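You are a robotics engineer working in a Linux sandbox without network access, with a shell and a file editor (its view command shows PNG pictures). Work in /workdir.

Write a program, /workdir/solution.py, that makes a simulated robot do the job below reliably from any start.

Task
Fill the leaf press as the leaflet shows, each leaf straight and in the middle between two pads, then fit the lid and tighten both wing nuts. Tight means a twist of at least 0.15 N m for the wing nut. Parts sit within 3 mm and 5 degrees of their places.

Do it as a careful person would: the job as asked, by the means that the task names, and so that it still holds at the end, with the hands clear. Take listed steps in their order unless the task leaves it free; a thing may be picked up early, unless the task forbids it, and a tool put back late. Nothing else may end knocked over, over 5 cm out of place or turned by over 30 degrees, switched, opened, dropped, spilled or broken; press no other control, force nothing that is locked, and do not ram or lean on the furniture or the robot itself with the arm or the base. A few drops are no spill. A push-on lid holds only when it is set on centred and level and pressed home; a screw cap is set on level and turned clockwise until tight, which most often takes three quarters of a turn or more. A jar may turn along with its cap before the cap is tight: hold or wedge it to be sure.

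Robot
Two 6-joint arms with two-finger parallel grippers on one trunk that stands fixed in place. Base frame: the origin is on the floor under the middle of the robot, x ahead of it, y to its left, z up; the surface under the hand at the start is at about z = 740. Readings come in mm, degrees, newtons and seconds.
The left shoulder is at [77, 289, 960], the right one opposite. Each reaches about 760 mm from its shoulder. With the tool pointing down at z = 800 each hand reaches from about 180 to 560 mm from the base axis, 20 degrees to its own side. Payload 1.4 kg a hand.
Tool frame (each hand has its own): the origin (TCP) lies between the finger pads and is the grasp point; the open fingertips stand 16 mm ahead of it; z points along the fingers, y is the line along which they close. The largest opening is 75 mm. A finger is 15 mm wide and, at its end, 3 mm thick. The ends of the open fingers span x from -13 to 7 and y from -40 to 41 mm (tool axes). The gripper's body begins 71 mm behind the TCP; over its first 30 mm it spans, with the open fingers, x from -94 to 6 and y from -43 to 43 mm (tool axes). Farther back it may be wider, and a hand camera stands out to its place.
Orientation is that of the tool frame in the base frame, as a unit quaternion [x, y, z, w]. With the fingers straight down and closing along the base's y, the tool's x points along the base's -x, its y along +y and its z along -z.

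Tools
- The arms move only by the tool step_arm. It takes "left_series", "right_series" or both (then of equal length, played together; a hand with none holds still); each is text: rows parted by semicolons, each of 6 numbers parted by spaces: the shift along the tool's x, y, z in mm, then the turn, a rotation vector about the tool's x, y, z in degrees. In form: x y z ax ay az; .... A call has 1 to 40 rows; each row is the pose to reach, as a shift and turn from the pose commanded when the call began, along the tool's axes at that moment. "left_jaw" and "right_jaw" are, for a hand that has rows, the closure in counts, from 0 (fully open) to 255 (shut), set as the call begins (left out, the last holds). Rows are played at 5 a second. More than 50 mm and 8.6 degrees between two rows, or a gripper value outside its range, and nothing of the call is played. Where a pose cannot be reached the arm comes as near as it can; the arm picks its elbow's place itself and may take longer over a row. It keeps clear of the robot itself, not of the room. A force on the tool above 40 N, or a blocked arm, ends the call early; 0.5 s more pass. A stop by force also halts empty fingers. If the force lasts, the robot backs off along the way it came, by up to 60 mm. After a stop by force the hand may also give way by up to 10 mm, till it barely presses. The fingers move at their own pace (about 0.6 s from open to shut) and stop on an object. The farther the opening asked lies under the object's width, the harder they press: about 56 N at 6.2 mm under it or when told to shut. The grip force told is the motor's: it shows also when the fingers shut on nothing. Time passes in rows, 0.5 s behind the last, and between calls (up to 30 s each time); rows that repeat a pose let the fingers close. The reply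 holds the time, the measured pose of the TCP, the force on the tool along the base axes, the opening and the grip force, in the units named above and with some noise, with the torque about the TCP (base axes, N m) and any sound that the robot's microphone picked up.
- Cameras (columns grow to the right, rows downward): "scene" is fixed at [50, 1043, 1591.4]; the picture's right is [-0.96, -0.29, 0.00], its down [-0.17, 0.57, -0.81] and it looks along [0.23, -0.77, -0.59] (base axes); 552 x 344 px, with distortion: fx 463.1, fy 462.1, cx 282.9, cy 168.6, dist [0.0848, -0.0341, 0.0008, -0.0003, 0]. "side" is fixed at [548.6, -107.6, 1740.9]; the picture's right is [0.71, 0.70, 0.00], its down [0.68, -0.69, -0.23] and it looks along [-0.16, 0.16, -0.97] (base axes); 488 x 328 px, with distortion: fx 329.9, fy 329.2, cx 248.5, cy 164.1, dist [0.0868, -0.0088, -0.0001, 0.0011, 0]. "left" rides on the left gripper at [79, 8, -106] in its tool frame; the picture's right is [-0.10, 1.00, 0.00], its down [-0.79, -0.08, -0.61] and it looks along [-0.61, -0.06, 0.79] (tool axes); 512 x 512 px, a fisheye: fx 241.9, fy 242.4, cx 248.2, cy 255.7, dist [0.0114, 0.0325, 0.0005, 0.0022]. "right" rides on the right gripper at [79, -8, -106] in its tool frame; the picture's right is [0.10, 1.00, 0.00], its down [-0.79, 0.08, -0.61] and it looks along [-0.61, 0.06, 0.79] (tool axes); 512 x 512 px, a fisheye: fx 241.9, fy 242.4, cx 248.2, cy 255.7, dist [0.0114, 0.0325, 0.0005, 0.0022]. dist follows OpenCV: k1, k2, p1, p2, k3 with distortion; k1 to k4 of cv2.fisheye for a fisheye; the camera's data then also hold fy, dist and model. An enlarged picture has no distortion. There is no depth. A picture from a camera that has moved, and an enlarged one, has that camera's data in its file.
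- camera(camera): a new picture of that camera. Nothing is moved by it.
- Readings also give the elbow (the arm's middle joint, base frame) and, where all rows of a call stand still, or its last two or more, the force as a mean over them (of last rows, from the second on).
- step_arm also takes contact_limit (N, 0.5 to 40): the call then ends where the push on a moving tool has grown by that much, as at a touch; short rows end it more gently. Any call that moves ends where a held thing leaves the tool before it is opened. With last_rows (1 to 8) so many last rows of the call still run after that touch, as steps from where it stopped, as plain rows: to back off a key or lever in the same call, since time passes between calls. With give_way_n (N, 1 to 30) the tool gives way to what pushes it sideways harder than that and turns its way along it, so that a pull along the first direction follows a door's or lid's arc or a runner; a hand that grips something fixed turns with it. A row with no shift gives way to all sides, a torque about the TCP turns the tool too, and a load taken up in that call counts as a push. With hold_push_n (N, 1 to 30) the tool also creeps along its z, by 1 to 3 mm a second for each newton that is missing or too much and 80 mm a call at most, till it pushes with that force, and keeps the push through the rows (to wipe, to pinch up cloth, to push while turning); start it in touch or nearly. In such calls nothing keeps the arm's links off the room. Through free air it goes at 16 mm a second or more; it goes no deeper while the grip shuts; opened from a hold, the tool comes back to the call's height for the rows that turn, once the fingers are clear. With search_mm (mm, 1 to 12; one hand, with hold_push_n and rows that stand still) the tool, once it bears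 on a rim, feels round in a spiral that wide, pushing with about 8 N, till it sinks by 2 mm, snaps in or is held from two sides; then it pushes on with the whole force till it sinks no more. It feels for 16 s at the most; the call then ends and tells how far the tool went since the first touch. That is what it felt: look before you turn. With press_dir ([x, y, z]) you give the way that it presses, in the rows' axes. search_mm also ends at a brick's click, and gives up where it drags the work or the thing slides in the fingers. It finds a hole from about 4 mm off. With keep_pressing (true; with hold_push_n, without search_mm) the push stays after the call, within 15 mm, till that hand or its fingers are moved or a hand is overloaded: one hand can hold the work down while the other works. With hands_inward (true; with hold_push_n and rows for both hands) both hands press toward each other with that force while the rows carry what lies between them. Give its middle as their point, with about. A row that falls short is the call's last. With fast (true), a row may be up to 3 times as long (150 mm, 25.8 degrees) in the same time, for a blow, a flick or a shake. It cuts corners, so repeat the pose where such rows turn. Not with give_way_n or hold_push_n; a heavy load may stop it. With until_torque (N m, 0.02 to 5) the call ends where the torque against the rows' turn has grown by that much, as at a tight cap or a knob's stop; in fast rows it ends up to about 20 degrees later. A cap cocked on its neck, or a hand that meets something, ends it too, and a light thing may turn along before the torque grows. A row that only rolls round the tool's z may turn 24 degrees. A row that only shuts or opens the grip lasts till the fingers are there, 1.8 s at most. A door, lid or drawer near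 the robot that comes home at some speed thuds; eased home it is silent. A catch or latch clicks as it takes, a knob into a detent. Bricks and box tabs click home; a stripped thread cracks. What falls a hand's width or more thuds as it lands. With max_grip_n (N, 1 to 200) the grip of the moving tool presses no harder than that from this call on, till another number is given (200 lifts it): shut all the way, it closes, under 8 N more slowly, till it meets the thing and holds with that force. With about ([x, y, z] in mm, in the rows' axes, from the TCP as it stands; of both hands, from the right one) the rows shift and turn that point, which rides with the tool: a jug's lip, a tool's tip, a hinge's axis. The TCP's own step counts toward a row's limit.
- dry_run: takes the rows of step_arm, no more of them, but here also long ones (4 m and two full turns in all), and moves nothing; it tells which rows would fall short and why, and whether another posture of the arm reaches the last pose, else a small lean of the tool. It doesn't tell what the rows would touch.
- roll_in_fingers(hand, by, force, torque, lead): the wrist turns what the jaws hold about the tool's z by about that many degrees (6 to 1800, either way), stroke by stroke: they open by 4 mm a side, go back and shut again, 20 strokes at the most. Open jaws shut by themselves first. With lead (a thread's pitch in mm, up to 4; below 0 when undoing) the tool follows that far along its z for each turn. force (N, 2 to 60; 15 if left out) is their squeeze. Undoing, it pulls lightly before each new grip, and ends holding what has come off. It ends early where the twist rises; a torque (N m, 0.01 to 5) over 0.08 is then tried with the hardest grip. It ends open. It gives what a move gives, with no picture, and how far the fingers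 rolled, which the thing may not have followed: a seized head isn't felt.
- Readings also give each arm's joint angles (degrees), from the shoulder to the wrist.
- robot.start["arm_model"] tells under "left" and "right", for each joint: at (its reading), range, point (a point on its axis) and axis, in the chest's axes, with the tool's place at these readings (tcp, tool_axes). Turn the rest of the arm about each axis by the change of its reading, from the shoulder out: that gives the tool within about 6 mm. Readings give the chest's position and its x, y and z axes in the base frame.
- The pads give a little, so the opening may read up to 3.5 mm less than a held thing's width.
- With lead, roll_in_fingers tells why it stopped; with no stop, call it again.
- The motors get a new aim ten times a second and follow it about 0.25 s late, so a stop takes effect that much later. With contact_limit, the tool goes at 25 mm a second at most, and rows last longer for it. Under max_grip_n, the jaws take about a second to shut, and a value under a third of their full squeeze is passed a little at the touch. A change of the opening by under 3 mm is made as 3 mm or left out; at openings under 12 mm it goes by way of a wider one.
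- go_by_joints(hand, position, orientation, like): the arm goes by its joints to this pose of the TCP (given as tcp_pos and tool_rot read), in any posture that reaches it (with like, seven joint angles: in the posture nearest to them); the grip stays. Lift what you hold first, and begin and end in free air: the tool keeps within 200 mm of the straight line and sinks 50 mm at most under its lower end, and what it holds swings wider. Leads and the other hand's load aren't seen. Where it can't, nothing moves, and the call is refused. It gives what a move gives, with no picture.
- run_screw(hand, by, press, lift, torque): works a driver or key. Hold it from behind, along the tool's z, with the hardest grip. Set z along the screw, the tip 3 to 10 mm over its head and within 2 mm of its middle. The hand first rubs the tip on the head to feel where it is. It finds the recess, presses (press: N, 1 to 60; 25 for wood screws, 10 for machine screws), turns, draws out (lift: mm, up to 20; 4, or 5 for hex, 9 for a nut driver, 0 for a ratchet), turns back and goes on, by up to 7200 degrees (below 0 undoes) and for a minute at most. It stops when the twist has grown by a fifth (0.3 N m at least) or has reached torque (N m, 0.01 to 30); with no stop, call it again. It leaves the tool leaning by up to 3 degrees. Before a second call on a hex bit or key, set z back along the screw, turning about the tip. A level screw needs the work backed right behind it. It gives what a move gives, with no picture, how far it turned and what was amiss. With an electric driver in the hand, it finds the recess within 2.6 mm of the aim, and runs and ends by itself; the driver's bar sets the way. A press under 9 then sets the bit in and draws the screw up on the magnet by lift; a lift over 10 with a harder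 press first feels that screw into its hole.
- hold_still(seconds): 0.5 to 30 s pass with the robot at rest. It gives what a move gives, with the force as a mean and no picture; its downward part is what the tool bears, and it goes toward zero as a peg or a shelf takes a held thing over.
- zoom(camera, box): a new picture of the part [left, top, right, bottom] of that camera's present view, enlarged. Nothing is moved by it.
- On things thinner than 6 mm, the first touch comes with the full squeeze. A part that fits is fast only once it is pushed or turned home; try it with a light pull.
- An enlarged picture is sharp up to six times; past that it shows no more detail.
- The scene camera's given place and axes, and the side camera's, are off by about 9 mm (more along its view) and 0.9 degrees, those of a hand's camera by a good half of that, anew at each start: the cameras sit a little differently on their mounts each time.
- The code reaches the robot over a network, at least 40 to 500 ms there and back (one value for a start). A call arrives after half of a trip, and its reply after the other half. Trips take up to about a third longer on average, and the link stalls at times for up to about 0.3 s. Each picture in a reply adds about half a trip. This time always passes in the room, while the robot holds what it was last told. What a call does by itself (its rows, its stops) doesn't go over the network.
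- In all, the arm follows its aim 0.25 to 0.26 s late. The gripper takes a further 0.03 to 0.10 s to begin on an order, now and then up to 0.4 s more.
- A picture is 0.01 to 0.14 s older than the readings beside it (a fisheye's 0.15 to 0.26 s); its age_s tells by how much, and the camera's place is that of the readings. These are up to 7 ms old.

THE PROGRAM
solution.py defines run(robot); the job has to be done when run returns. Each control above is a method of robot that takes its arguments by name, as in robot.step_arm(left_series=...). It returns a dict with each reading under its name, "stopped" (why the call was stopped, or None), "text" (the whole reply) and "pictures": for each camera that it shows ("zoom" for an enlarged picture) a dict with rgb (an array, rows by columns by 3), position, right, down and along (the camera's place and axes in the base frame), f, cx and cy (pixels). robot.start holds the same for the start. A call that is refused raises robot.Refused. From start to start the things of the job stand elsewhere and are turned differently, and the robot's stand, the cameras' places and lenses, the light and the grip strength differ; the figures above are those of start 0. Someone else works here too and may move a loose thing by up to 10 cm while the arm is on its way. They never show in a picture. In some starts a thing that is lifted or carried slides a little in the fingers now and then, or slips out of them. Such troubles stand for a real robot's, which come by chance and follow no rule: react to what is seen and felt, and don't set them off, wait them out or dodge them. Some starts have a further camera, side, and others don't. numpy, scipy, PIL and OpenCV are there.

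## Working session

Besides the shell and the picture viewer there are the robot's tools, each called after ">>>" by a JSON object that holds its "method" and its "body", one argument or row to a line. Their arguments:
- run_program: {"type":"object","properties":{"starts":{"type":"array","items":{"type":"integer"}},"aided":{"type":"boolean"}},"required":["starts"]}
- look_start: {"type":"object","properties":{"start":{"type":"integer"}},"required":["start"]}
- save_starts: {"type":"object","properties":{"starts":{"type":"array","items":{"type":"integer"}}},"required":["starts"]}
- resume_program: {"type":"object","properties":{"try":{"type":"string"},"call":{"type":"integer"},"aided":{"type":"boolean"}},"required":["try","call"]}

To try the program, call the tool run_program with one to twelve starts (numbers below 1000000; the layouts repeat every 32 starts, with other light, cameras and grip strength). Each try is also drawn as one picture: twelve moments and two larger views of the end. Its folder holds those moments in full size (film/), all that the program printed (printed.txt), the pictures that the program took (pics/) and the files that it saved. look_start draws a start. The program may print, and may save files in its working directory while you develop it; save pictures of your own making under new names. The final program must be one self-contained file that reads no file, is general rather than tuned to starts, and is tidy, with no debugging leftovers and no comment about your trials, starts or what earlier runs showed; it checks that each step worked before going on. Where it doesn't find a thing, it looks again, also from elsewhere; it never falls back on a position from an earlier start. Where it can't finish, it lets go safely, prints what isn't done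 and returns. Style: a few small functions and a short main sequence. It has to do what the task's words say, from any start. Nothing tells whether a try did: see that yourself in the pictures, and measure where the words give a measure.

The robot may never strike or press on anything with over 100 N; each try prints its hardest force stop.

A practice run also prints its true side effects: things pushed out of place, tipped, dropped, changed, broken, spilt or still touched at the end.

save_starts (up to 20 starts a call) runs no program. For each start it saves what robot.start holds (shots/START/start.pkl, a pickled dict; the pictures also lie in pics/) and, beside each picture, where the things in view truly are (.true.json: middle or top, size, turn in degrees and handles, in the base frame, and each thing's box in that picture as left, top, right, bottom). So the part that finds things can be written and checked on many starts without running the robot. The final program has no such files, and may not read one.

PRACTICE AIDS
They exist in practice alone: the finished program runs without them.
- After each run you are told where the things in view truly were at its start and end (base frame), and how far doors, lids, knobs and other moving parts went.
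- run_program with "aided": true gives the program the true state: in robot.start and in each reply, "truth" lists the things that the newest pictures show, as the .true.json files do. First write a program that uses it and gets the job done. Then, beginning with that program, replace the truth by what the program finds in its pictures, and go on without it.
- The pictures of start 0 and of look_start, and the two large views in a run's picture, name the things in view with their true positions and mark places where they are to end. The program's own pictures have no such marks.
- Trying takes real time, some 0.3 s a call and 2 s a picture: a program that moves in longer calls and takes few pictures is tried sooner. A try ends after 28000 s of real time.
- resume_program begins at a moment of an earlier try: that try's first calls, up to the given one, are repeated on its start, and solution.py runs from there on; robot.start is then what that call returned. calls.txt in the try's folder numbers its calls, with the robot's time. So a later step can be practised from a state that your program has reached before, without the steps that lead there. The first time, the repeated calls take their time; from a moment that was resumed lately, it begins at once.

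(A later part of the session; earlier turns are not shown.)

```bash
cd /workdir && cat src/c_vision.py
```

```text
# ---------------------------------------------------------------- pictures

class View:
    """A picture together with the best known pose of the camera that took it."""

    def __init__(self, picture, camera, blockers=()):
        self.lens, self.camera = picture, camera
        self.rgb = cv2.GaussianBlur(picture["rgb"].astype(np.float32), (0, 0), 0.7)
        self.size = np.array(self.rgb.shape[1::-1])
        self.blind = self.cover(blockers, grow=3)
        if picture.get("model") == "fisheye":
            self.blind |= cv2.dilate((self.rgb.max(-1) < 8).astype(np.uint8), np.ones((5, 5)))

    def pixels(self, points):
        X = carry(inv(self.camera), points)
        lens = self.lens
        if lens.get("model") == "fisheye":
            radius = np.hypot(X[..., 0], X[..., 1]) + 1e-9
            angle = np.minimum(np.arctan2(radius, X[..., 2]), 1.5)
            scale = angle * np.polyval([*lens["dist"][::-1], 1], angle ** 2) / radius
        else:
            scale = 1 / np.maximum(X[..., 2], 5)
        return X[..., :2] * scale[..., None] * [lens["f"], lens.get("fy", lens["f"])] + [lens["cx"], lens["cy"]]

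    def ground(self, uv, z):
        """The point at this height that a pixel of an enlarged picture shows."""
        ray = self.camera[:3, :3] @ np.r_[(uv - [self.lens["cx"], self.lens["cy"]]) / self.lens["f"], 1]
        return self.camera[:3, 3] + ray * (z - self.camera[2, 3]) / ray[2]

    def ring(self, points):
        """Those corners of a convex piece that make up its silhouette, in order."""
        X = carry(inv(self.camera), points)
        flat = X[:, :2] / np.maximum(X[:, 2:], 5)
        return cv2.convexHull(flat.astype(np.float32), returnPoints=False)[:, 0]

    def cover(self, pieces, grow=0):
        """The pixels that these convex pieces cover."""
        mask = np.zeros(self.rgb.shape[:2], np.uint8)
        for piece in pieces:
            outline = self.pixels(along_ring(piece[self.ring(piece)], 4)[0])
            cv2.fillPoly(mask, [np.round(np.clip(outline, -9999, 9999)).astype(np.int32)], 1)
        return cv2.dilate(mask, np.ones((2 * grow + 1, 2 * grow + 1))) if grow else mask

    def within(self, uv, margin=2):
        return np.all((uv >= margin) & (uv <= self.size - 1 - margin), axis=-1)

    def sees(self, uv):
        return self.within(uv) & (sample(self.blind, uv, cv2.INTER_NEAREST) == 0)

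    def mm_per_pixel(self, points):
        X = carry(inv(self.camera), points)
        return (norm(X, axis=-1) if self.lens.get("model") == "fisheye" else X[..., 2]) / self.lens["f"]


def sample(image, uv, mode=cv2.INTER_LINEAR):
    grid = np.atleast_3d(uv if uv.ndim == 3 else uv[None]).astype(np.float32)
    values = cv2.remap(image, grid, None, mode, borderMode=cv2.BORDER_REPLICATE)
    return values if uv.ndim == 3 else values[0]


def along_ring(corners, spacing, closed=True):
    """Evenly spaced points on a polygon, and its direction at each."""
    corners = np.r_[corners, corners[:1]] if closed else corners
    steps = np.diff(corners, axis=0)
    lengths = norm(steps, axis=1) + 1e-9
    ends = np.cumsum(lengths)
    count = max(12, int(ends[-1] / spacing))
    at = (np.arange(count) + 0.5) * ends[-1] / count
    side = np.searchsorted(ends, at)
    direction = steps[side] / lengths[side, None]
    return corners[side + 1] - direction * (ends[side] - at)[:, None], direction


def outline(view, shape, T):
    """Points on the shape's visible outline: place on the part, pixel, outward normal and kind."""
    posts = view.cover([carry(T, post) for post in shape.posts], grow=2)
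    solids = view.cover([carry(T, solid) for solid in shape.solids])
    found = []
    for kind, pieces in (("solid", shape.solids), ("loop", shape.loops), ("hole", shape.holes), ("post", shape.posts)):
        for piece in pieces:
            corners = piece[view.ring(carry(T, piece))] if kind in ("solid", "post") else piece
            points, direction = along_ring(corners, shape.spacing, closed=shape.material != "finger")
            uv = view.pixels(carry(T, points))
            tangent = view.pixels(carry(T, points + 0.1 * direction)) - uv
            area = cv2.contourArea(uv.astype(np.float32), oriented=True) * (-1 if kind == "hole" else 1)
            normal = np.sign(area) * tangent[:, ::-1] * [1, -1] / (norm(tangent, axis=1)[:, None] + 1e-9)
            keep = view.sees(uv)
            if kind != "post":
                keep &= sample(posts, uv, cv2.INTER_NEAREST) == 0
            if kind == "solid":
                keep &= sample(solids, uv + 2.5 * normal, cv2.INTER_NEAREST) == 0
            kinds = np.where((kind == "post") & (points[:, 2] > BOLT_TOP - 1), "tip", kind)
            found.append((points[keep], uv[keep], normal[keep], kinds[keep]))
    return [np.concatenate(column) for column in zip(*found)]


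def find_edges(view, ink, uv, normal, posts, reach):
    """How far along each normal the outline really lies, in pixels, and whether it shows at all.

    Without an ink any change of colour counts. Bare steel begins where the colour behind it first ends.
    """
    steps = np.arange(-np.ceil(reach) - 1.5, np.ceil(reach) + 1.6, 0.5)
    grid = uv[:, None] + steps[None, :, None] * normal[:, None]
    tint = sample(view.rgb, grid) @ np.array([[1.5, -1.5, 0], [0, 1, -1], [0.12, 0.12, 0.12]]).T
    if ink is None:
        drop = norm(tint[:, :-4] - tint[:, 4:], axis=2)
    else:
        profile = sample(ink, grid)
        change = np.minimum(norm(tint - tint[:, -1:], axis=2), 40)
        profile[posts] = np.maximum.accumulate(change[:, ::-1], axis=1)[posts, ::-1]
        drop = profile[:, :-4] - profile[:, 4:]
    steps = steps[2:-2]
    best = np.clip(np.argmax(drop * np.exp(-0.4 * (steps / reach) ** 2), axis=1), 1, len(steps) - 2)
    before, peak, after = (drop[np.arange(len(best)), best + i] for i in (-1, 0, 1))
    offset = steps[best] + np.clip(0.25 * (before - after) / np.minimum(before - 2 * peak + after, -1e-3), -0.5, 0.5)
    return offset, (peak > 6) & (peak >= np.maximum(before, after) - 1)


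class Fit:
    """A part's fitted pose, the share of its visible outline that matched, and that share by kind."""

    def __init__(self, pose, matched=(), kinds=(), firmness=None, roughness=1.0):
        self.pose, self.matched, self.kinds = pose, np.asarray(matched, bool), np.asarray(kinds)
        self.firmness, self.roughness = firmness, roughness
        self.score = self.matched.sum() / max(len(self.matched), 40)

    def share(self, kind):
        chosen = self.matched[self.kinds == kind] if len(self.kinds) else self.matched
        return chosen.sum() / max(len(chosen), 8)


def fit(view, shape, guess, spread, reach=6.0):
    """Moves the shape from the guess until its outline lies on the edges in the picture.

    spread tells how far the guess may be off, along and about the part's own axes.
    """
    ink = INKS[shape.material](*np.moveaxis(view.rgb, -1, 0)).astype(np.float32) if shape.material in INKS else None
    unshaded = np.minimum(ink, 35) if shape.material == "wood" else ink
    v, spread = np.zeros(7), np.r_[spread, shape.bloom]
    for search in np.maximum(np.r_[np.geomspace(max(reach, 1.0), 1.0, 6), 0.7, 0.7], 2 * shape.slop):
        points, uv, normal, kinds = outline(view, shape, guess @ from_six(v))
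        if len(points) < 15:
            return Fit(guess)
        scale = view.mm_per_pixel(carry(guess @ from_six(v), points))
        pixel = np.median(scale)
        edges = unshaded if search > 1.5 else ink
        offset, shows = find_edges(view, edges, uv, normal, np.isin(kinds, ("post", "tip")), max(search / pixel, 2))
        usable = shows & ((search < 3.6) | np.isin(kinds, ("solid", "loop")))
        target = uv + offset[:, None] * normal

        def misfit(v):
            return ((view.pixels(carry(guess @ from_six(v), points)) - target) * normal).sum(1) * scale + v[6]

        noise = max(search / 5, 0.4 * pixel, shape.slop)
        for _ in range(4):
            error = misfit(v)
            slope = np.array([misfit(v + 0.01 * unit) - error for unit in np.eye(7)]).T / 0.01
            weight = usable / (1 + (error / noise) ** 2) / (1.5 * noise) ** 2
            firmness = slope.T @ (slope * weight[:, None])
            v -= np.linalg.solve(firmness + np.diag(spread ** -2), slope.T @ (weight * error) + v / spread ** 2)
    error = np.where(shows, abs(misfit(v)), 9)
    matched = error < max(0.6, 1.1 * pixel, shape.slop)
    return Fit(guess @ from_six(v), matched, kinds, firmness[:6, :6], np.minimum(error, 1).mean())


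def best_fit(view, shape, guesses, spread, reach=6.0, enough=0.93):
    """The best of the fits from several guesses; a good one ends the search."""
    best = Fit(guesses[0])
    for guess in guesses:
        best = max(best, fit(view, shape, guess, spread, reach), key=lambda found: found.score)
        if best.score >= enough:
            break
    return best


def fit_bolts(view, top, height, ends):
    """The pose of the press by its bare bolts, given the pose of the top layer, which has some play on them."""
    view.blind |= view.cover([carry(top, circle(x, HOLE_RADIUS + 0.8, height)) for x in ends])
    shape, guess = Shape("pad", posts=bolts(height, ends)), flattened(top, height * UP, TABLE + FEET + height)
    fits = [fit(view, shape, guess @ shift(x, y), (2, 2, 1.2, 0.2, 0.2, 0.7), reach=2.5)
            for x, y in ((0, 0), (-2, 0), (2, 0), (0, -2), (0, 2))]
    return max(fits, key=lambda found: found.share("tip") + found.score - 0.03 * apart(found.pose, guess))


def leaf_colour(view, shape, T):
    """The colour of the leaf that is seen at this pose."""
    r, g, _ = np.median(view.rgb[view.cover([carry(T, 0.7 * shape.points)]) > view.blind], axis=0)
    return "red" if r > 1.45 * g else "green" if r < 0.92 * g else "yellow"


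def nearby(T, distance, angle, roll=0.0):
    """T and some poses round it."""
    places = [(0, 0), (1, 0), (-1, 0), (0, 1), (0, -1), (1, 1), (-1, -1), (1, -1), (-1, 1)]
    poses = [T] + [T @ level(x * distance, y * distance, 0, yaw) for x, y in places for yaw in (-angle, angle)]
    return poses + ([T @ shift(z=z) @ turn(x=x) for z in (0, -8) for x in (-roll, roll)] if roll else [])


# ---------------------------------------------------------------- the table from above

CELL = 2.0
AREA = np.stack(np.meshgrid(np.arange(110, 820, CELL), np.arange(-480, 620, CELL), indexing="ij"), axis=-1)


def from_above(view, height):
    """The picture as a map of the plane at this height over the table, and where that map is valid."""
    points = np.dstack([AREA, np.full(AREA.shape[:2], TABLE + height)])
    uv = view.pixels(points)
    sight = points - view.camera[:3, 3]
    steep = -sight[..., 2] > 0.33 * norm(sight, axis=-1)
    return sample(view.rgb, uv), view.sees(uv) & steep


def stencil(corners, yaw, radius, grow=0):
    """A flat outline, turned by yaw, as a mask on the map's cells."""
    mask = np.zeros((2 * radius + 1, 2 * radius + 1), np.uint8)
    cells = carry(turn(z=yaw), corners)[:, 1::-1] / CELL + radius
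    cv2.fillPoly(mask, [np.round(cells * 16).astype(np.int32)], 1, shift=4)
    return (cv2.dilate(mask, disc(grow / CELL)) if grow else mask).astype(np.float32)


def disc(radius):
    size = 2 * int(round(radius)) + 1
    return cv2.getStructuringElement(cv2.MORPH_ELLIPSE, (size, size))


def spot_flat(view, kind, height, bleached=False):
    """Rough poses of the flat parts of a kind that lie about this high over the table, best first."""
    rgb, valid = from_above(view, height + kind.thickness)
    own = colour_mask(kind.shape.material, rgb) | (bleached & colour_mask("pad", rgb))
    table = colour_mask("table", rgb)
    inside = np.where(own, 1, np.where(table, -1, -0.3)).astype(np.float32) * valid
    outside = np.where(own, -1, np.where(table, 1, -0.1)).astype(np.float32) * valid
    radius = int((norm(kind.corners[:, :2], axis=1).max() + 20) / CELL)
    best, best_yaw = np.full(own.shape, -1, np.float32), np.zeros(own.shape)
    for yaw in np.arange(0, 180, 6):
        body = stencil(kind.corners, yaw, radius)
        rim = stencil(kind.corners, yaw, radius, 16) - stencil(kind.corners, yaw, radius, 6)
        filled = cv2.filter2D(inside, -1, body / body.sum(), borderType=cv2.BORDER_CONSTANT)
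        clear = cv2.filter2D(outside, -1, rim / rim.sum(), borderType=cv2.BORDER_CONSTANT)
        score = np.where((filled > 0.3) & (clear > (-0.2 if kind.is_leaf else 0.15)), 0.65 * filled + 0.35 * clear, -1)
        best_yaw[score > best] = yaw
        best = np.maximum(best, score)
    poses = []
    while len(poses) < 5 and best.max() > 0.35:
        cell = np.unravel_index(np.argmax(best), best.shape)
        poses.append(level(*AREA[cell], TABLE + height, best_yaw[cell]))
        best[covered(poses[-1], *abs(kind.corners[:, :2]).max(0) + 22)] = -1
    return poses


def spot_nuts(view, press):
    """Rough places of nuts that lie on the table."""
    view.blind |= view.cover([carry(press, box(HALF_LENGTH + 6, HALF_WIDTH, 0, BOLT_TOP + 22))], grow=2)
    rgb, valid = from_above(view, 7)
    table = colour_mask("table", rgb) | ~valid
    brass = cv2.morphologyEx((colour_mask("brass", rgb) & valid).astype(np.uint8), cv2.MORPH_CLOSE, disc(2))
    count, labels, stats, _ = cv2.connectedComponentsWithStats(brass)
    places = []
    for label in range(1, count):
        if 60 < stats[label, cv2.CC_STAT_AREA] * CELL ** 2 < 900:
            middle = AREA[labels == label].mean(0)
            distance = norm(AREA - middle, axis=-1)
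            if distance[labels == label].max() < 30 and table[(distance > 24) & (distance < 36)].mean() > 0.35:
                places.append(np.r_[middle, TABLE])
    return places


def brass_middle(view, place):
    """The pixel in the middle of what looks like brass near a place."""
    uv = view.pixels(place + 8 * UP)
    brass = colour_mask("brass", view.rgb) & ~colour_mask("wood", view.rgb) & (view.blind == 0)
    rows, columns = np.nonzero(cv2.morphologyEx(brass.astype(np.uint8), cv2.MORPH_OPEN, disc(2)))
    for radius in (42, 26, 26):
        near = np.hypot(columns - uv[0], rows - uv[1]) * view.mm_per_pixel(place) < radius
        if near.sum() >= 30:
            uv = np.array([columns[near].mean(), rows[near].mean()])
    return uv


def fit_nut(view, place, yaw=0.0):
    """The nut that stands or lies near this place, which is on the surface that bears it."""
    best = Fit(shift(*place))
    for uv in (brass_middle(view, place), view.pixels(place + 8 * UP)):
        for tilt, period in ((0, 180), (NUT_ON_SIDE, 360)):
            middle = carry(turn(x=tilt), [0, 0, 9])
            resting = shift(-middle[0], -middle[1], -lowest(turn(x=tilt), NUT.points)) @ turn(x=tilt)
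            x, y, _ = view.ground(uv, place[2] + middle[2] + resting[2, 3])
            guesses = [level(x, y, place[2], yaw + more) for more in range(0, period, 20)]
            found = best_fit(view, nut_shape(resting), guesses, [6, 6, 3, 1, 1, 20], reach=4, enough=0.97)
            found.pose = found.pose @ resting
            best = max(best, found, key=lambda found: found.score)
            if best.score > 0.9:
                return best
    return best


def cells_of(points):
    index = np.round((np.asarray(points)[..., :2] - AREA[0, 0]) / CELL).astype(int)
    return tuple(np.moveaxis(np.clip(index, 0, np.array(AREA.shape[:2]) - 1), -1, 0))


def covered(T, half_length, half_width):
    """The map's cells under a level rectangle."""
    return (abs((AREA - T[:2, 3]) @ T[:2, :2]) < [half_length, half_width]).all(-1)


class Chart:
    """A map that tells where the table is bare, apart from the press."""

    def __init__(self):
        self.bare = np.zeros(AREA.shape[:2], bool)
        self.steepness = np.zeros(AREA.shape[:2])

    def update(self, view, press):
        rgb, valid = from_above(view, 10)
        points = np.dstack([AREA, np.full(valid.shape, TABLE + 10)])
        sight = view.camera[:3, 3] - points
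        steepness = sight[..., 2] / norm(sight, axis=-1)
        behind_press = sample(view.cover([carry(press, box(HALF_LENGTH + 6, HALF_WIDTH + 6, 0, BOLT_TOP + 6))], grow=2),
                              view.pixels(points), cv2.INTER_NEAREST) > 0
        steepness[behind_press] = 0.1
        fresh = valid & (steepness > np.minimum(self.steepness, 0.9))
        self.bare[fresh] = (colour_mask("table", rgb) | behind_press)[fresh]
        self.steepness[fresh] = steepness[fresh]

    def taken(self):
        return cv2.morphologyEx((~self.bare).astype(np.uint8), cv2.MORPH_OPEN, np.ones((2, 2)))

    def places(self, half_length, half_width, yaws, press=None):
        """Rows of x, y and yaw for a part of this size, with its distance to the nearest thing or table edge."""
        taken = self.taken() | (press is not None and covered(press, HALF_LENGTH, HALF_WIDTH))
        room = cv2.distanceTransform(1 - taken, cv2.DIST_L2, 5) * CELL
        body = np.array(list(product(np.linspace(-1, 1, 11) * half_length, np.linspace(-1, 1, 5) * half_width, [0])))
        middles, rows = AREA[::5, ::5].reshape(-1, 2), []
        for yaw in yaws:
            least = room[cells_of(middles[:, None] + carry(turn(z=yaw), body)[:, :2])].min(1)
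            rows.append(np.c_[middles, np.full(len(middles), yaw), least][least > 11])
        return np.vstack(rows)

    def heights(self, press=None):
        """How high the hand's body has to stay over each cell. What is large and at the back may rise steeply."""
        large = cv2.morphologyEx(self.taken(), cv2.MORPH_OPEN, disc(20))
        run = np.cumprod(large[::-1], axis=0)[::-1]
        heights = 18 * self.taken() + 1.6 * np.cumsum(run, axis=0) * CELL * (run.sum(0) * CELL < 300)
        if press is not None:
            heights[covered(press, HALF_LENGTH, HALF_WIDTH)] = BOLT_TOP + 12
        return TABLE + 3 + cv2.dilate(heights.astype(np.float32), disc(6))
```

```bash
cd /workdir && cat src/d_arm.py
```

```text
# ---------------------------------------------------------------- arms

JOINTS = [0, 1, 3, 4, 5, 6]
OPEN = 75.0
DOWN = np.diag([-1.0, 1.0, -1.0, 1.0])
CRUISE = TABLE + 105
PLAY = 0.15
"""Half the backlash of the first joint."""
ERROR_SPREAD = np.r_[1.5, 2, 2, 3, 3, 4, np.tile([1.5, 1, 1, 1, 1, 0.3], 2), 1, 1, 1, 0.05, 1, 1, 1, 0.6, 0.6, 0.3]
"""How large an arm's errors may be: each joint's offset, slope and bend, three sags, backlash, the hand's pose."""
MARGINS = np.array([3.0, 3.0, 14.0, 3.0, 3.0, 3.0])
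GIVE = np.array([0.14, 0.33, 0.29, 0.23, 0.2, 0.16])
"""How far each joint trails its command through friction."""


def pointing(yaw=0.0, tilt=0.0, lean=0.0):
    """A hand that points down, tilted about its closing line and leaning across it."""
    return turn(z=yaw) @ turn(x=lean) @ turn(y=-tilt) @ DOWN


def hand_at(x, y, z, yaw=0.0, tilt=0.0):
    return shift(x, y, z) @ pointing(yaw, tilt)


def tips_at(x, y, z, yaw=0.0, tilt=0.0):
    """A hand whose fingertips are over x, y and reach down to z."""
    return hand_at(x, y, z + 5.75 * abs(np.sin(np.radians(tilt))), yaw, tilt) @ shift(z=-TIP)


class Arm:
    """One arm. All poses that go in and out are true ones, as far as its calibration knows."""

    def __init__(self, robot, side):
        self.robot, self.side, self.sign = robot, side, 1 if side == "left" else -1
        start, model = robot.start, robot.start["arm_model"][side]
        chest = frame(start["chest position"], start["chest axes"])
        self.rest = np.array(model["at"])[JOINTS]
        self.limits = np.array(model["range"])[JOINTS].T
        self.pivots = carry(chest, np.array(model["point"])[JOINTS])
        axes = np.array(model["axis"])[JOINTS] @ chest[:3, :3].T
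        self.axes = axes / norm(axes, axis=1)[:, None]
        self.rest_pose = chest @ frame(model["tcp"], model["tool_axes"])
        self.errors = np.zeros(len(ERROR_SPREAD))
        self.holding, self.source, self.slack, self.q = [], None, 0.0, self.rest
        self.note(start)
        self.aim, self.way = self.q, np.zeros(6)
        self.lens = start["pictures"][side]
        camera = frame(self.lens["position"], [self.lens[key] for key in ("right", "down", "along")])
        self.mount = inv(self.chain(self.q)[0]) @ camera

    # ------------------------------------------------------------ kinematics

    def chain(self, q):
        """The tool's nominal pose at these joint angles, and the joints' pivots and axes."""
        T, pivots, axes = np.eye(4), [], []
        for pivot, axis, angle in zip(self.pivots, self.axes, q - self.rest):
            pivots.append(T[:3, :3] @ pivot + T[:3, 3])
            axes.append(T[:3, :3] @ axis)
            step = turn(*(axis * angle))
            step[:3, 3] = pivot - step[:3, :3] @ pivot
            T = T @ step
        return T @ self.rest_pose, np.array(pivots), np.array(axes)

    def error_terms(self, q, slack):
        """How much each entry of the error vector adds to each joint angle."""
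        T, pivots, axes = self.chain(q)
        lever = (np.cross(carry(T, PALM.mean(0)) - pivots, -UP) * axes).sum(1) / 300
        away = np.radians(q - [30, 45, 75, 55, 90, 0])
        sag, play = np.diag(lever)[:, 1:4], np.eye(6)[:, :1] * slack / PLAY
        return np.c_[np.eye(6), np.diag(np.sin(away)), np.diag(1 - np.cos(away)), sag, play]

    def joint_errors(self, q, slack):
        return self.error_terms(q, slack) @ self.errors[:-6] + np.eye(6)[0] * slack

    def true_pose(self, q, slack=0.0):
        return self.chain(q + self.joint_errors(q, slack))[0] @ from_six(self.errors[-6:])

    def nominal_joints(self, T, q, limits=(-360, 360)):
        """Joint angles near q that bring the nominal tool to T, and how far it then misses."""
        last = np.inf
        for _ in range(25):
            now, pivots, axes = self.chain(q)
            miss = np.r_[T[:3, 3] - now[:3, 3], 3 * now[:3, :3] @ to_six(inv(now) @ T)[3:]]
            if norm(miss) < 0.02 or abs(last - norm(miss)) < 0.05:
                break
            last = norm(miss)
            slope = np.c_[np.radians(np.cross(axes, now[:3, 3] - pivots)), 3 * axes].T
            step = np.linalg.solve(slope.T @ slope + 0.01 * np.eye(6), slope.T @ miss)
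            q = np.clip(q + step * min(1, 40 / abs(step).max()), *limits)
        return q, norm(miss)

    def solve(self, T, near=None, room=1.0, slack=0.0):
        """The joint angles that truly reach T with some room to their limits, or None."""
        limits = self.limits + room * np.array([MARGINS, -MARGINS])
        T = T @ inv(from_six(self.errors[-6:]))
        q = self.first_guess(T) if near is None else near
        for _ in range(2):
            errors = self.joint_errors(q, slack)
            q, miss = self.nominal_joints(T, q + errors, limits + errors)
            q = q - errors
            if miss > 0.5:
                return None
        return q

    def first_guess(self, T):
        """A posture that faces T and has the wrist rolled about right."""
        facing = carry(self.rest_pose, PALM.mean(0))
        swing = wrap(self.bearing(carry(T, PALM.mean(0))) - self.bearing(facing))
        q = np.r_[self.rest[0] + swing * self.axes[0, 2], 45, 80, 45, 90, self.rest[5]]
        now, _, axes = self.chain(q)
        roll = wrap(np.degrees(np.arctan2(T[1, 1], T[0, 1]) - np.arctan2(now[1, 1], now[0, 1])))
        q[5] = wrap(q[5] + roll * np.sign(axes[5, 2]))
        return q

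    def bearing(self, point):
        """The direction in which a point lies from the arm's foot."""
        return np.degrees(np.arctan2(*(point[:2] - self.pivots[0, :2])[::-1]))

    def distance(self, point):
        return norm(point[:2] - self.pivots[0, :2])

    # ------------------------------------------------------------ moving

    def note(self, reply, path=()):
        """Takes this arm's readings from a reply."""
        side = self.side
        reading = shift(*reply[side + "_tcp_pos"])
        reading[:3, :3] = Rotation.from_quat(reply[side + "_tool_rot"]).as_matrix()
        q = self.nominal_joints(reading, np.array(reply[side + "_joint angles"])[JOINTS])[0]
        for step in np.diff([self.q[0], *(posture[0] for posture in path if abs(posture[0] - q[0]) > 0.6), q[0]]):
            self.slack = np.clip(self.slack - step, -PLAY, PLAY)
        self.q, self.reply = q, reply
        self.width = reply[side + "_gripper_width"]
        self.force = np.array(reply[side + "_ft_force"])
        self.moment = np.array(reply[side + "_moment"])

    @property
    def pose(self):
        return self.true_pose(self.q, self.slack)

    def rows(self, postures):
        """Rows for step_arm that lead each joint by as much as it trails."""
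        origin, anchor, row, rows = inv(self.chain(self.aim + GIVE * self.way)[0]), self.aim, np.zeros(6), []
        for q in postures:
            moves = abs(q - anchor) > 0.06
            self.way, anchor = np.where(moves, np.sign(q - anchor), self.way), np.where(moves, q, anchor)
            before, row = row, to_six(origin @ self.chain(q + GIVE * self.way)[0])
            if norm(row[3:] - before[3:]) > 180:
                row[3:] *= 1 - 360 / norm(row[3:])
            rows.append(" ".join(f"{x:.2f}" for x in row))
        self.aim = postures[-1]
        return ";".join(rows)

    def play(self, postures, width=None, **options):
        """Runs through these joint postures, five a second. Returns why it stopped, or None."""
        if width is not None and not self.holding:
            options[self.side + "_jaw"] = int(round(255 * (1 - np.clip(width / OPEN, 0, 1))))
        for first in range(0, len(postures), 40):
            path = postures[first:first + 40]
            try:
                self.note(self.robot.step_arm(**{self.side + "_series": self.rows(path)}, **options), path)
            except self.robot.Refused as refusal:
                self.aim = self.q
                raise Trouble(f"a move was refused: {refusal}") from refusal
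            off = to_six(inv(self.chain(self.aim)[0]) @ self.chain(self.q)[0])
            if self.reply["stopped"] or norm(off[:3]) > 25 or norm(off[3:]) > 10:
                self.aim = self.q
                return self.reply["stopped"] or "the arm fell short"
        return None

    def swing(self, start, goal, step=35.0):
        """Postures from one to another, evenly spaced in the joints."""
        probes = [self.chain(start + (goal - start) * share)[0] for share in np.linspace(0, 1, 9)]
        moves = np.array([to_six(inv(a) @ b) for a, b in zip(probes, probes[1:])])
        count = int(8 * max(norm(moves[:, :3], axis=1).max() / step, norm(moves[:, 3:], axis=1).max() / 7.3)) + 1
        return [start + (goal - start) * (i + 1) / count for i in range(count)]

    def line(self, start, T, step=12.0):
        """Postures along a straight line to T, or None where some of it is out of reach."""
        q, begin = start, self.true_pose(start, self.slack)
        move = to_six(inv(begin) @ T)
        count = int(max(norm(move[:3]) / step, norm(move[3:]) / 7)) + 1
        postures = []
        for i in range(count):
            q = self.solve(between(begin, T, (i + 1) / count), q, room=0.4, slack=self.slack)
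            if q is None:
                return None
            postures.append(q)
        return postures

    def slide(self, T, step=12.0, width=None, **options):
        """Moves along a straight line from where the hand is. Returns why it stopped, or None."""
        self.aim = self.q
        postures = self.line(self.q, T, step)
        if postures is None:
            raise Trouble(f"the {self.side} hand cannot reach its aim")
        return self.play(postures + postures[-1:], width, **options)

    def settle(self, T, within=0.8, tries=5):
        """Comes down to T in free air, again and again from the same side, until the hand is there."""
        goal = self.solve(T, self.q, room=0.4, slack=-PLAY)
        above = None if goal is None else self.solve(shift(z=5) @ T, goal, room=0.1, slack=-PLAY)
        if above is None:
            raise Trouble(f"the {self.side} hand cannot reach its aim")
        run_up = np.r_[-0.45, (np.sign(above - goal) * np.maximum(abs(above - goal), 0.45))[1:]]
        approach = [goal + run_up * share for share in (1, 0.7, 0.45, 0.27, 0.14, 0.05, 0, 0)]
        for attempt in range(tries):
            self.aim = self.q if attempt == 0 else (self.aim + self.q) / 2
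            if self.play(self.swing(self.q, approach[0], step=12) + approach):
                raise Trouble(f"the {self.side} arm was stopped: {self.reply['stopped']}")
            self.slack = -PLAY
            if norm(to_six(inv(T) @ self.pose) * [1, 1, 0.6, 0.4, 0.4, 1]) < within:
                break

    def travel(self, T, width=None, height=CRUISE):
        """Goes to T by way of a height at which it clears everything on the table."""
        goal = self.solve(T)
        if goal is None:
            raise Trouble(f"the {self.side} hand cannot reach its aim")
        self.aim = self.q
        rise, drop = self.climb(self.pose, self.q, height), self.climb(T, goal, height)
        stopped = self.play(rise) if rise else None
        across = self.swing(self.aim, (drop or [goal])[-1])
        stopped = stopped or self.play(across + drop[-2::-1] + [goal, goal], width)
        if stopped:
            raise Trouble(f"the {self.side} arm was stopped on its way: {stopped}")

    def climb(self, T, q, height, step=20.0, room=0.7):
        """Postures that lift the hand from T to a height; at the end of its reach it draws back as it rises."""
        postures = []
        inward = self.pivots[0, :2] - T[:2, 3]
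        while T[2, 3] < height - 1:
            rise = min(step, height - T[2, 3])
            for back in (0, 0.25, 0.5, 1):
                raised = shift(*(back * rise * inward / norm(inward)), rise) @ T
                higher = self.solve(raised, q, room)
                if higher is not None:
                    break
            else:
                break
            T, q = raised, higher
            postures.append(q)
        return postures

    def rise(self, height):
        """Lifts the hand by so much, as straight as its reach allows."""
        self.aim = self.q
        postures = self.climb(self.pose, self.q, self.pose[2, 3] + height, step=8.0)
        if postures and self.play(postures):
            raise Trouble(f"the {self.side} arm was stopped as it rose: {self.reply['stopped']}")

    def over(self, T, height):
        """The pose that the hand has when it has risen from T by so much."""
        q = self.solve(T)
        if q is None:
            raise Trouble(f"the {self.side} hand cannot reach its aim")
        return self.true_pose(([q] + self.climb(T, q, T[2, 3] + height, room=1.05))[-1])

    def reaches(self, *poses):
        q = None
        for T in poses:
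            q = self.solve(T, q, room=1.25)
            if q is None:
                return False
        return True

    def can_grasp(self, T):
        """Whether the hand reaches T with a little to spare, as a closer look may show the thing farther out."""
        return self.reaches(T, shift(*level(0, 0, 0, self.bearing(T[:3, 3]))[:2, 0] * 7, 10) @ T)

    def grip(self, force):
        """Shuts the fingers and waits until they hold."""
        self.play([self.aim] * (4 if force > 8 else 14), 0, max_grip_n=force)

    def take(self, force, load):
        """Grips a thing, given as points in the tool frame, and notes where it came from."""
        self.grip(force)
        self.holding, self.source = [load], self.pose

    def release(self, width=OPEN):
        self.holding, self.source = [], None
        self.play([self.aim] * 3, width)

    # ------------------------------------------------------------ the hand's camera

    def blockers(self):
        """What hides the table from a camera: the hand and what it holds."""
        pieces = [finger_solid(self.width, -1), finger_solid(self.width, 1), PALM, *self.holding]
        return [carry(self.pose, piece) for piece in pieces]

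    def face(self, point, distance, yaw=0.0, tilt=0.0):
        """Points the open hand at a place from a distance, tilted more than asked where its reach needs that."""
        for share in (1, 0.5, 0):
            for more in range(0, 50 - int(tilt), 8):
                T = hand_at(*point, self.bearing(point) + yaw * share, tilt + more) @ shift(z=-distance)
                if self.reaches(T):
                    return self.travel(T, OPEN)
        raise Trouble(f"the {self.side} hand cannot get near enough to look")

    def look(self):
        picture = self.robot.camera(camera=self.side)["pictures"][self.side]
        return View(picture, self.pose @ self.mount, self.blockers())

    def look_closely(self, points, margin=10.0, blockers=()):
        """An enlarged picture that shows these points."""
        wide = View(self.lens, self.pose @ self.mount)
        uv = wide.pixels(points)
        room = margin / wide.mm_per_pixel(points)[:, None]
        low, high = np.maximum((uv - room).min(0), 30), np.minimum((uv + room).max(0), wide.size - 30)
        middle, half = (low + high) / 2, np.maximum((high - low) / 2, 42)
        corners = np.clip(np.r_[middle - half, middle + half], 0, wide.size.min())
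        picture = self.robot.zoom(camera=self.side, box=[int(x) for x in corners])["pictures"]["zoom"]
        return View(picture, self.pose @ self.mount, [*self.blockers(), *blockers])

    def find_fingers(self):
        """Where the fingers show up, against where they should."""
        shape = Shape("finger", loops=[finger_outline(self.width, sign) for sign in (-1, 1)])
        view = View(self.look_closely(carry(self.pose, shape.points), margin=14).lens, self.mount)
        guesses = [shift(x, y) for x in (0, -6, 6) for y in (0, -8, 8)]
        return best_fit(view, shape, guesses, [8, 8, 8, 0.3, 0.3, 0.3], enough=1)

    def measure_load(self, shape, guess, spread=(8, 3, 5, 4, 10, 4), view=None):
        """The pose of the held part in the hand, from a new picture unless one is given."""
        T = self.pose @ guess
        view = view or self.look_closely(carry(T, shape.points), margin=14)
        view = View(view.lens, self.pose @ self.mount, self.blockers()[:3])
        guesses = [T @ shift(x) @ turn(y=pitch) for pitch in (0, -8, 8) for x in (0, -7, 7)]
        fits = best_fit(view, shape, [T], spread, reach=1.2), best_fit(view, shape, guesses, spread, reach=5)
        found = max(fits, key=lambda found: found.score + 0.4 * found.share("hole"))
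        if found.score < 0.7:
            raise Trouble(f"the {self.side} hand does not hold the part as it should")
        held = inv(self.pose) @ found.pose
        self.holding = [carry(held, shape.points)]
        return held


class Calibration:
    """Works out both arms' errors from all sightings of parts that lie level at a known height."""

    NOISE = np.diag([0.3, 0.3, 0.5, 0.3, 0.25, 0.1]) ** 2

    def __init__(self, arms):
        self.arms, self.marks, self.sightings = arms, [], []

    def new_mark(self, pose):
        self.marks.append(pose)
        return len(self.marks) - 1

    def add(self, arm, mark, found):
        """Takes in one sighting of a mark and returns the level pose that it gives."""
        weight = np.linalg.cholesky(inv(4 * inv(found.firmness + 1e-3 * np.eye(6)) + self.NOISE)).T
        seen = inv(arm.pose) @ found.pose
        self.sightings.append((arm, arm.q, arm.slack, mark, seen, weight))
        for _ in range(3):
            self.improve()
        off = to_six(inv(self.marks[mark]) @ arm.pose @ seen)
        free = [0, 1, 2, 5]
        x, y, z, yaw = np.linalg.lstsq(np.r_[weight[:, free], [[0, 0, 1, 0]]], np.r_[weight @ off, 0], rcond=None)[0]
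        return self.marks[mark] @ level(x, y, z, yaw)

    def improve(self):
        """One step of robust least squares over the errors and the marks' places."""
        count = len(ERROR_SPREAD)
        stiffness = np.r_[np.tile(ERROR_SPREAD ** -2, 2), np.full(3 * len(self.marks), 1e-4)]
        normal = np.diag(stiffness)
        pull = -stiffness * np.r_[self.arms[0].errors, self.arms[1].errors, np.zeros(3 * len(self.marks))]
        for arm, q, slack, mark, seen, weight in self.sightings:
            hand, pivots, axes = arm.chain(q + arm.joint_errors(q, slack))
            part, back = hand @ from_six(arm.errors[-6:]) @ seen, self.marks[mark][:3, :3].T
            pivots, axes = np.r_[pivots, [hand[:3, 3]] * 3], np.r_[axes, hand[:3, :3].T]
            turns = np.r_[back @ np.radians(np.cross(axes, part[:3, 3] - pivots)).T, back @ axes.T]
            shifts = np.r_[back @ hand[:3, :3], np.zeros((3, 3))]
            slope = np.zeros((6, len(pull)))
            first = self.arms.index(arm) * count
            slope[:, first:first + count] = np.c_[turns[:, :6] @ arm.error_terms(q, slack), shifts, turns[:, 6:]]
            slope[[0, 1, 5], 2 * count + 3 * mark + np.arange(3)] = -1
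            slope, misfit = weight @ slope, weight @ to_six(inv(self.marks[mark]) @ part)
            trust = 1 / np.sqrt(1 + misfit @ misfit / 25)
            normal += trust * slope.T @ slope
            pull -= trust * slope.T @ misfit
        step = np.linalg.solve(normal, pull)
        for arm, change in zip(self.arms, step[:2 * count].reshape(2, -1)):
            arm.errors = arm.errors + change
        self.marks = [T @ level(x, y, 0, yaw) for T, (x, y, yaw) in zip(self.marks, step[2 * count:].reshape(-1, 3))]
```

```bash
cd /workdir && cat src/e_cell.py src/z_main.py dev/trace.py
```

```text
# ---------------------------------------------------------------- the workplace

LOOKOUTS = [(390, 350), (570, 340), (390, 120), (570, 120), (390, -110), (570, -120), (400, -300)]
"""Places to look at; together their pictures cover what the hands can reach."""
CALIBRATION_VIEWS = [(0, 10), (-80, 0), (40, 25), (80, 0), (-40, 20), (0, 35)]
ROUGHLY = (20, 20, 12, 10, 8, 10)


class Cell:
    """Both arms and what is known of the table and the press."""

    def __init__(self, robot):
        self.arms = self.left, self.right = Arm(robot, "left"), Arm(robot, "right")
        self.calibration, self.chart = Calibration(self.arms), Chart()
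        self.press, self.lid, self.layers, self.leaf_flip, self.nuts = None, None, [], 0, {}
        self.parked, self.steadying = set(), None

    @property
    def filling(self):
        """How high the next layer will lie over the underside of the press."""
        return BOARD + sum(kind.thickness for kind in self.layers)

    @property
    def stack(self):
        """The height of the top layer that is as large as the press."""
        return self.filling - (LEAF if self.layers and self.layers[-1].is_leaf else 0)

    def other(self, arm):
        return self.right if arm is self.left else self.left

    def park(self, arm):
        if arm not in self.parked:
            self.let_go(arm)
            arm.travel(hand_at(290, arm.sign * 400, 930, arm.sign * 15), OPEN)
            self.parked.add(arm)

    def use(self, arm):
        """Gives the table to one arm."""
        self.park(self.other(arm))
        self.let_go(arm)
        self.parked.discard(arm)
        return arm

    def let_go(self, arm):
        if arm is self.steadying:
            self.steadying = None
            arm.release()
            arm.slide(shift(z=35) @ arm.pose @ shift(z=-45))

    def by_distance(self, point):
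        return sorted(self.arms, key=lambda arm: arm.distance(point))

    def nearest_arm(self, point):
        return self.by_distance(point)[0]

    def lookouts(self, side):
        """Wide pictures from one place after another, beginning on the given side."""
        for x, y in sorted(LOOKOUTS, key=lambda place: round(abs(place[1] - 110 - 230 * side) / 100)):
            arm = self.use(self.nearest_arm(np.array([x, y])))
            arm.face(np.array([x, y, TABLE]), 200)
            view = arm.look()
            if self.press is not None:
                self.chart.update(view, self.press)
            yield arm, view

    def survey(self):
        self.chart = Chart()
        for _ in self.lookouts(side=1):
            pass

    # ------------------------------------------------------------ finding parts

    def sight(self, arm, kind, guess, margin=16):
        """Looks closely at a flat part. Returns its pose, or None if it is not there."""
        view = arm.look_closely(carry(guess, kind.shape.points), margin)
        if kind.is_leaf:
            ways = guess, guess @ shift(8) @ turn(z=180)
            fits = [best_fit(view, kind.shape, nearby(T, 5, 4), ROUGHLY) for T in ways]
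            found = max(fits, key=lambda found: found.score - found.roughness)
        else:
            found = best_fit(view, kind.shape, nearby(guess, 8, 4, roll=15), ROUGHLY, reach=8)
        if found.score < 0.75 or self.is_other(kind, found.pose):
            return None
        if leaf_colour(view, kind.shape, found.pose) != kind.shape.material if kind.is_leaf else found.share("hole") < 0.3:
            return None
        return found.pose if tilt_of(found.pose) > 4.5 else flattened(found.pose)

    def locate(self, kind, hint=None):
        """Finds a loose part of this kind, where it was last or else anywhere; of several it takes the nearest."""
        if hint is not None:
            arm = self.use(self.nearest_arm(hint[:3, 3]))
            arm.face(hint[:3, 3], 130)
            pose = self.sight(arm, kind, hint, margin=30)
            if pose is not None:
                return pose
        for height, bleached in ((REST - 4, False), (35, False), (REST - 4, True)):
            for arm, view in self.lookouts(kind.side):
                for guess in sorted(spot_flat(view, kind, height, bleached), key=lambda T: T[0, 3]):
                    if height > REST or kind.is_leaf or apart(guess, self.press) > 30:
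                        pose = self.sight(arm, kind, guess)
                        if pose is not None:
                            return pose
        raise Trouble(f"no loose {kind.name} is to be seen")

    def is_other(self, kind, pose):
        """Whether what looks like a loose pad or lid at this pose is in fact the press, or the lid instead of a pad."""
        off = to_six(inv(self.press) @ pose)
        stacked = norm(off[:2]) < 15 and off[2] < self.stack - 1 and tilt_of(pose) < 5
        return not kind.is_leaf and (stacked or kind is BLOTTER and self.lid is not None and apart(pose, self.lid) < 25)

    # ------------------------------------------------------------ the press

    def fit_stack(self, arm, margin=14):
        """A close picture of where the press is thought to be, and the fit of its outline."""
        shape = top_shape(self.stack)
        blockers = self.steadying.blockers() if self.steadying not in (None, arm) else []
        view = arm.look_closely(carry(self.press, np.vstack([shape.points, *bolts(BOARD)])), margin, blockers)
        found = best_fit(view, shape, nearby(self.press, 9, 4), (15, 15, 8, 3, 3, 8), reach=8, enough=0.88)
        if self.layers and (abs(found.pose[2, 3] - TABLE - FEET) > 12 or tilt_of(found.pose) > 6):
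            found = Fit(self.press)
        return view, found

    def sight_press(self, arm, mark=None, margin=14):
        """Measures the press where it is thought to be. Returns the picture, or None if it is not there."""
        view, found = self.fit_stack(arm, margin)
        if found.score < 0.7:
            return None
        top, bare = found.pose, [x for x in ENDS if x not in self.nuts]
        if self.layers:
            found = fit_bolts(view, top, self.stack, bare) if bare else Fit(top)
        if max(found.share("post"), found.share("tip")) < 0.5 or self.layers and found.share("tip") < 0.5:
            if self.layers != LAYERS:
                return None
            self.press = flattened(top, FULL * UP, TABLE + FEET + FULL)
            return view
        if mark is None:
            mark = self.calibration.new_mark(flattened(found.pose, height=TABLE + FEET))
        self.press = self.calibration.add(arm, mark, found)
        view.camera = arm.pose @ arm.mount
        return view

    def find_press(self):
        """Searches the table for the press."""
        top = BLOTTER if top_shape(self.stack).material == "pad" else LID
        known = self.press
        for bleached in (False, True):
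            for arm, view in self.lookouts(BASE.side):
                for guess in spot_flat(view, top, FEET + self.stack - top.thickness, bleached):
                    self.press = flattened(guess, height=TABLE + FEET)
                    if known is not None and abs(wrap(yaw_of(guess) - yaw_of(known))) > 90:
                        self.press = self.press @ turn(z=180)
                    if self.sight_press(arm, margin=22) is not None:
                        return
                    self.press = known
        raise Trouble("the press is not to be seen")

    def check_press(self, arm):
        """Measures the press afresh from above; searches for it if it has been moved."""
        for _ in range(3):
            self.use(arm).face(self.press[:3, 3] + self.stack * UP, 95)
            view = self.sight_press(arm)
            if view is not None:
                return view
            self.find_press()
        raise Trouble("the press cannot be measured")

    # ------------------------------------------------------------ calibration

    def align_camera(self, arm):
        """Finds out how the hand's camera really sits, from where it sees the fingers."""
        fits = []
        for x, y in ((400, 130), (420, 20), (400, 260), (480, 130)):
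            self.use(arm).face(np.array([x, arm.sign * y, TABLE]), 150)
            fits.append(arm.find_fingers())
            if len(fits) > 1 and max(found.score for found in fits) > 0.93:
                break
        arm.mount = inv(max(fits, key=lambda found: found.score).pose) @ arm.mount

    def calibrate(self, views):
        """Learns both arms' errors from seeing the press in several postures."""
        mark = self.calibration.new_mark(flattened(self.press, height=TABLE + FEET))
        for arm in sorted(self.arms, key=lambda arm: arm in self.parked):
            for yaw, tilt in CALIBRATION_VIEWS[:views]:
                self.use(arm).face(self.press[:3, 3], 115, yaw, tilt)
                if self.sight_press(arm, mark, margin=28) is None:
                    self.find_press()
                    mark = len(self.calibration.marks) - 1


def clears(hand, heights):
    """Whether the hand's body stays off everything on the table."""
    points = carry(hand, HULL)
    return (points[:, 2] > heights[cells_of(points)]).all()


def fill_and_close(cell):
    for arm in cell.arms:
        cell.align_camera(arm)
    cell.find_press()
    cell.calibrate(4)
    cell.survey()
    persist(place_press, cell)
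    cell.calibrate(6)
    persist(free_the_leaves, cell)
    for kind in LAYERS:
        persist(add_layer, cell, kind)
    persist(add_nuts, cell, tries=8)
    first, second = cell.nuts
    persist(screw_down, cell, first, SNUG_TURNS)
    persist(screw_down, cell, second)
    persist(screw_down, cell, first)


def run(robot):
    cell = Cell(robot)
    try:
        fill_and_close(cell)
    except Trouble as trouble:
        print(f"Not done, because {trouble}.")
        empty_hands(cell)
    for arm in sorted(cell.arms, key=lambda arm: arm is cell.steadying):
        with suppress(Trouble):
            cell.park(arm)

import pickle,time,sys,re
np.set_printoptions(suppress=True,linewidth=190,precision=2)
NOW=[0.0,0]
def P(T): return 'None' if T is None else '(%.1f %.1f %.1f y%.1f t%.1f)'%(*T[:3,3],yaw_of(T),tilt_of(T))
_print=print
def log(*a):
    with open('log.txt','a') as f: _print('[%.0f p%d]'%tuple(NOW),*a,file=f)
def print(*a): log(*a); _print('[%.0f]'%NOW[0],' '.join(map(str,a))[:110])
def after(owner,name,report):
    f=owner[name] if isinstance(owner,dict) else getattr(owner,name)
    def g(*a,**k):
        try: r=f(*a,**k)
        except Trouble as e:
            if not getattr(e,'told',0): log('TROUBLE in',name,':',e); e.told=1
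            raise
        s=report(r,*a,**k)
        if s: log(name,s)
        return r
    g.__name__=name
    owner.__setitem__(name,g) if isinstance(owner,dict) else setattr(owner,name,g)
LAST=[None,0,0]
def _bf(r,view,shape,guesses,spread,*a,**k):
    if not k.get('keep') and (LAST[0] is None or LAST[1]!=NOW[1] or LAST[2] is not shape or r.score>LAST[0].score): LAST[:]=r,NOW[1],shape
    with open('fits.pkl','ab') as f: pickle.dump(dict(n=NOW[1],lens={k:v for k,v in view.lens.items() if k!='rgb'},camera=view.camera,blind=np.packbits(view.blind),shape=vars(shape),guess=guesses[0],spread=spread,pose=r.pose,matched=r.matched,score=r.score),f)
after(globals(),'best_fit',_bf)
def _note(r,arm,reply,*a):
    NOW[0]=reply['t']
    if reply.get('stopped'): return arm.side+' STOP '+reply['stopped'][:150]
    x=[l[:200] for l in reply.get('text','').split('\n') if re.search('sound|heard|microphone|note|thud|click|crack',l)]
    if x: return str(x)
after(Arm,'note',_note)
def _pic(r,*a,**k): NOW[1]+=1
after(Arm,'look',_pic); after(Arm,'look_closely',_pic)
def sc(): f=LAST[0]; return 's%.2f r%.2f post%.2f hole%.2f'%(f.score,f.roughness,f.share('post'),f.share('hole'))
after(Cell,'sight',lambda r,c,arm,kind,g,*a,**k:f'{arm.side} {kind.name} {P(g)} -> {P(r)} {sc()}')
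BL=[None]
def _fb(r,view,top,h,ends):
    BL[0]=r; _bf(r,view,Shape("pad",posts=bolts(h,ends)),[r.pose],None,keep=1)
after(globals(),'fit_bolts',_fb)
def _sp(r,c,arm,*a,**k):
    b,BL[0]=BL[0],None
    return f'{arm.side} {"MISSED" if r is None else P(c.press)} top{P(LAST[0].pose)} s{LAST[0].score:.2f} '+('post%.2f'%LAST[0].share('post') if b is None else 'bolts %.2f tip%.2f off%s'%(b.score,b.share('tip'),to_six(inv(b.pose)@LAST[0].pose)[[0,1,2,5]].round(1)))
after(Cell,'sight_press',_sp)
after(Arm,'find_fingers',lambda r,arm:f'{arm.side} {to_six(r.pose)} {r.score:.2f}')
after(Arm,'measure_load',lambda r,arm,shape,g,*a,**k:f'{to_six(inv(g)@r)} w{arm.width} {sc()}')
G=globals()
after(G,'plan_move',lambda r,c,kind,pose,goals,*a,**k:f'{kind.name} {P(pose)} '+('NONE' if r is None else f'{r[0].side} at{r[1][0,3]:.0f} tilt{np.degrees(np.arctan2(r[1][0,2],-r[1][2,2])):.0f} -> {P(r[2])}'))
after(G,'pick',lambda r,c,arm,kind,*a:f'{kind.name} '+('MOVED' if r is None else f'w{arm.width}'))
after(G,'rake',lambda r,c,kind,pose:f'{kind.name} {P(pose)} -> {P(r)}')
after(G,'misplaced',lambda r,c,arm,kind,flip:f'{kind.name} {"OK" if r is None else "BAD"} {to_six(inv(c.press@turn(z=flip)@shift(z=c.filling))@LAST[0].pose)} {sc()}')
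for n in ('thread_on','add_nuts','screw_down','look_past_load','place_press','fetch','steady','start_nut','fetch_nut','empty_hands'): after(G,n,lambda r,*a,**k:None)
after(G,'sight_nut',lambda r,arm,p,*a,**k:f'{arm.side} {p[:2]} -> {P(r)}')
after(G,'sight_upright_nut',lambda r,arm,p,*a:f'{arm.side} {P(r)} off {(r[:3,3]-p).round(1)} s{LAST[0].score:.2f}')
after(Cell,'fit_stack',lambda r,c,arm,*a:f'{arm.side} {P(LAST[0].pose)} s{LAST[0].score:.2f}' if abs(arm.pose[2,2])<.7 else None)
after(G,'has_nut',lambda r,c,arm,e:f'{arm.side} {e} {r}')
after(G,'side_view_error',lambda r,*a:str(to_six(r)[[0,1,2,5]].round(1)))
after(G,'stroke',lambda r,c,arm,e,n:f'{arm.side} turns {c.nuts[e]:.2f} {"TIGHT" if r is None else P(r)}')
after(G,'lay_leaf',lambda r,c,arm,kind,held,flip:f'before release {to_six(inv(c.press@turn(z=flip)@shift(z=c.filling))@LAST[0].pose).round(1)}')
after(G,'grip_nut',lambda r,c,arm,nut,h,t,*a,**k:f'{arm.side} rel{wrap(h-yaw_of(nut)):.0f} tilt{t} '+('MOVED' if r is None else f'w{arm.width}'))
after(G,'plan_restaging',lambda r,*a:f'{r[0].side} {r[1]} put {P(r[2])}')
after(G,'turn_about',lambda r,arm,p,deg,*a,**k:f'{arm.side} {deg:.0f} yaw{yaw_of(arm.pose@DOWN):.0f} F{arm.force} M{arm.moment} w{arm.width}' if deg<0 else None)

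CALLS=[0]
def count_calls(robot):
    class R:
        start=robot.start; Refused=robot.Refused
        def __getattr__(s,n):
            f=getattr(robot,n)
            def g(*a,**k):
                r=f(*a,**k); CALLS[0]+=1; R.last=r
                if 'truth' in r and r['truth']: R.truth=r['truth']
                return r
            return g
    return R()
def freeze(cell):
    K=[BASE,LID,BLOTTER,RED,YELLOW,GREEN]
    d=dict(vars(cell)); arms=cell.arms
    st=dict(arms=[{k:v for k,v in vars(a).items() if k not in('robot','reply','lens')} for a in arms],marks=cell.calibration.marks,
        sightings=[(arms.index(s[0]),*s[1:]) for s in cell.calibration.sightings],bare=np.packbits(cell.chart.bare),steep=(cell.chart.steepness*100).astype(np.uint8),
        layers=[K.index(k) for k in cell.layers],parked=[arms.index(a) for a in cell.parked],steadying=None if cell.steadying is None else arms.index(cell.steadying),
        rest={k:v for k,v in d.items() if k not in('arms','left','right','calibration','chart','layers','parked','steadying')},now=list(NOW),calls=CALLS[0])
    return st
def thaw(robot,st):
    K=[BASE,LID,BLOTTER,RED,YELLOW,GREEN]
    cell=Cell.__new__(Cell); arms=[]
    for d in st['arms']:
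        a=Arm.__new__(Arm); vars(a).update(d); a.robot=robot; arms.append(a); a.lens=robot.camera(camera=a.side)['pictures'][a.side]; NOW[1]+=1
    cell.arms=cell.left,cell.right=tuple(arms); cell.calibration=Calibration(cell.arms); cell.calibration.marks=st['marks']
    cell.calibration.sightings=[(arms[s[0]],*s[1:]) for s in st['sightings']]; cell.chart=Chart()
    cell.chart.bare=np.unpackbits(st['bare'])[:cell.chart.bare.size].reshape(cell.chart.bare.shape)>0; cell.chart.steepness=st['steep']/100
    cell.layers=[K[i] for i in st['layers']]; cell.parked={arms[i] for i in st['parked']}; cell.steadying=None if st['steadying'] is None else arms[st['steadying']]
    vars(cell).update(st['rest']); CALLS[0]+=st['calls']; return cell
def show_truth(cell,names=('press','pad','leaf','lid','nut')):
    R=cell.left.robot
    if 'truth' not in R.start: return
    r=R.camera(camera='scene'); NOW[1]+=1
    ts=[t for t in r['truth'] if norm(np.array(t['centre'][:2])-cell.press[:2,3])<100]
    b=[t for t in ts if t['name']=='press base']
    if not b: return
    B=level(*b[0]['centre'],b[0]['yaw']); s='base %s y%.0f |'%(b[0]['centre'][:2],b[0]['yaw'])
    for t in sorted(ts,key=lambda t:t['centre'][2]):
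        if t is not b[0] and any(n in t['name'] for n in names):
            x,y,_=carry(inv(B),t['centre']); s+=' %s(%.1f %.1f %.0f y%.0f%s)'%({'blotting':'p','press':'LID'}.get(t['name'].split()[0],t['name'][:3].upper()),x,y,t['centre'][2],wrap(t['yaw']-b[0]['yaw'],180),' t%.0f'%t['tilt'] if t.get('tilt') else '')
    log('  T',s)
after(G,'stroke',lambda r,c,*a:show_truth(c))
after(G,'steady',lambda r,c,*a:show_truth(c))
def _persist(r,step,cell,*a,**k):
    show_truth(cell)
    pickle.dump(freeze(cell),open('state_%d.pkl'%CALLS[0],'wb')); return f'== DONE {step.__name__} {getattr(a[0],"name","") if a else ""} call {CALLS[0]} cpu {time.process_time():.0f}'
after(G,'persist',_persist)
_init=Cell.__init__
Cell.__init__=lambda s,robot:_init(s,count_calls(robot))
```

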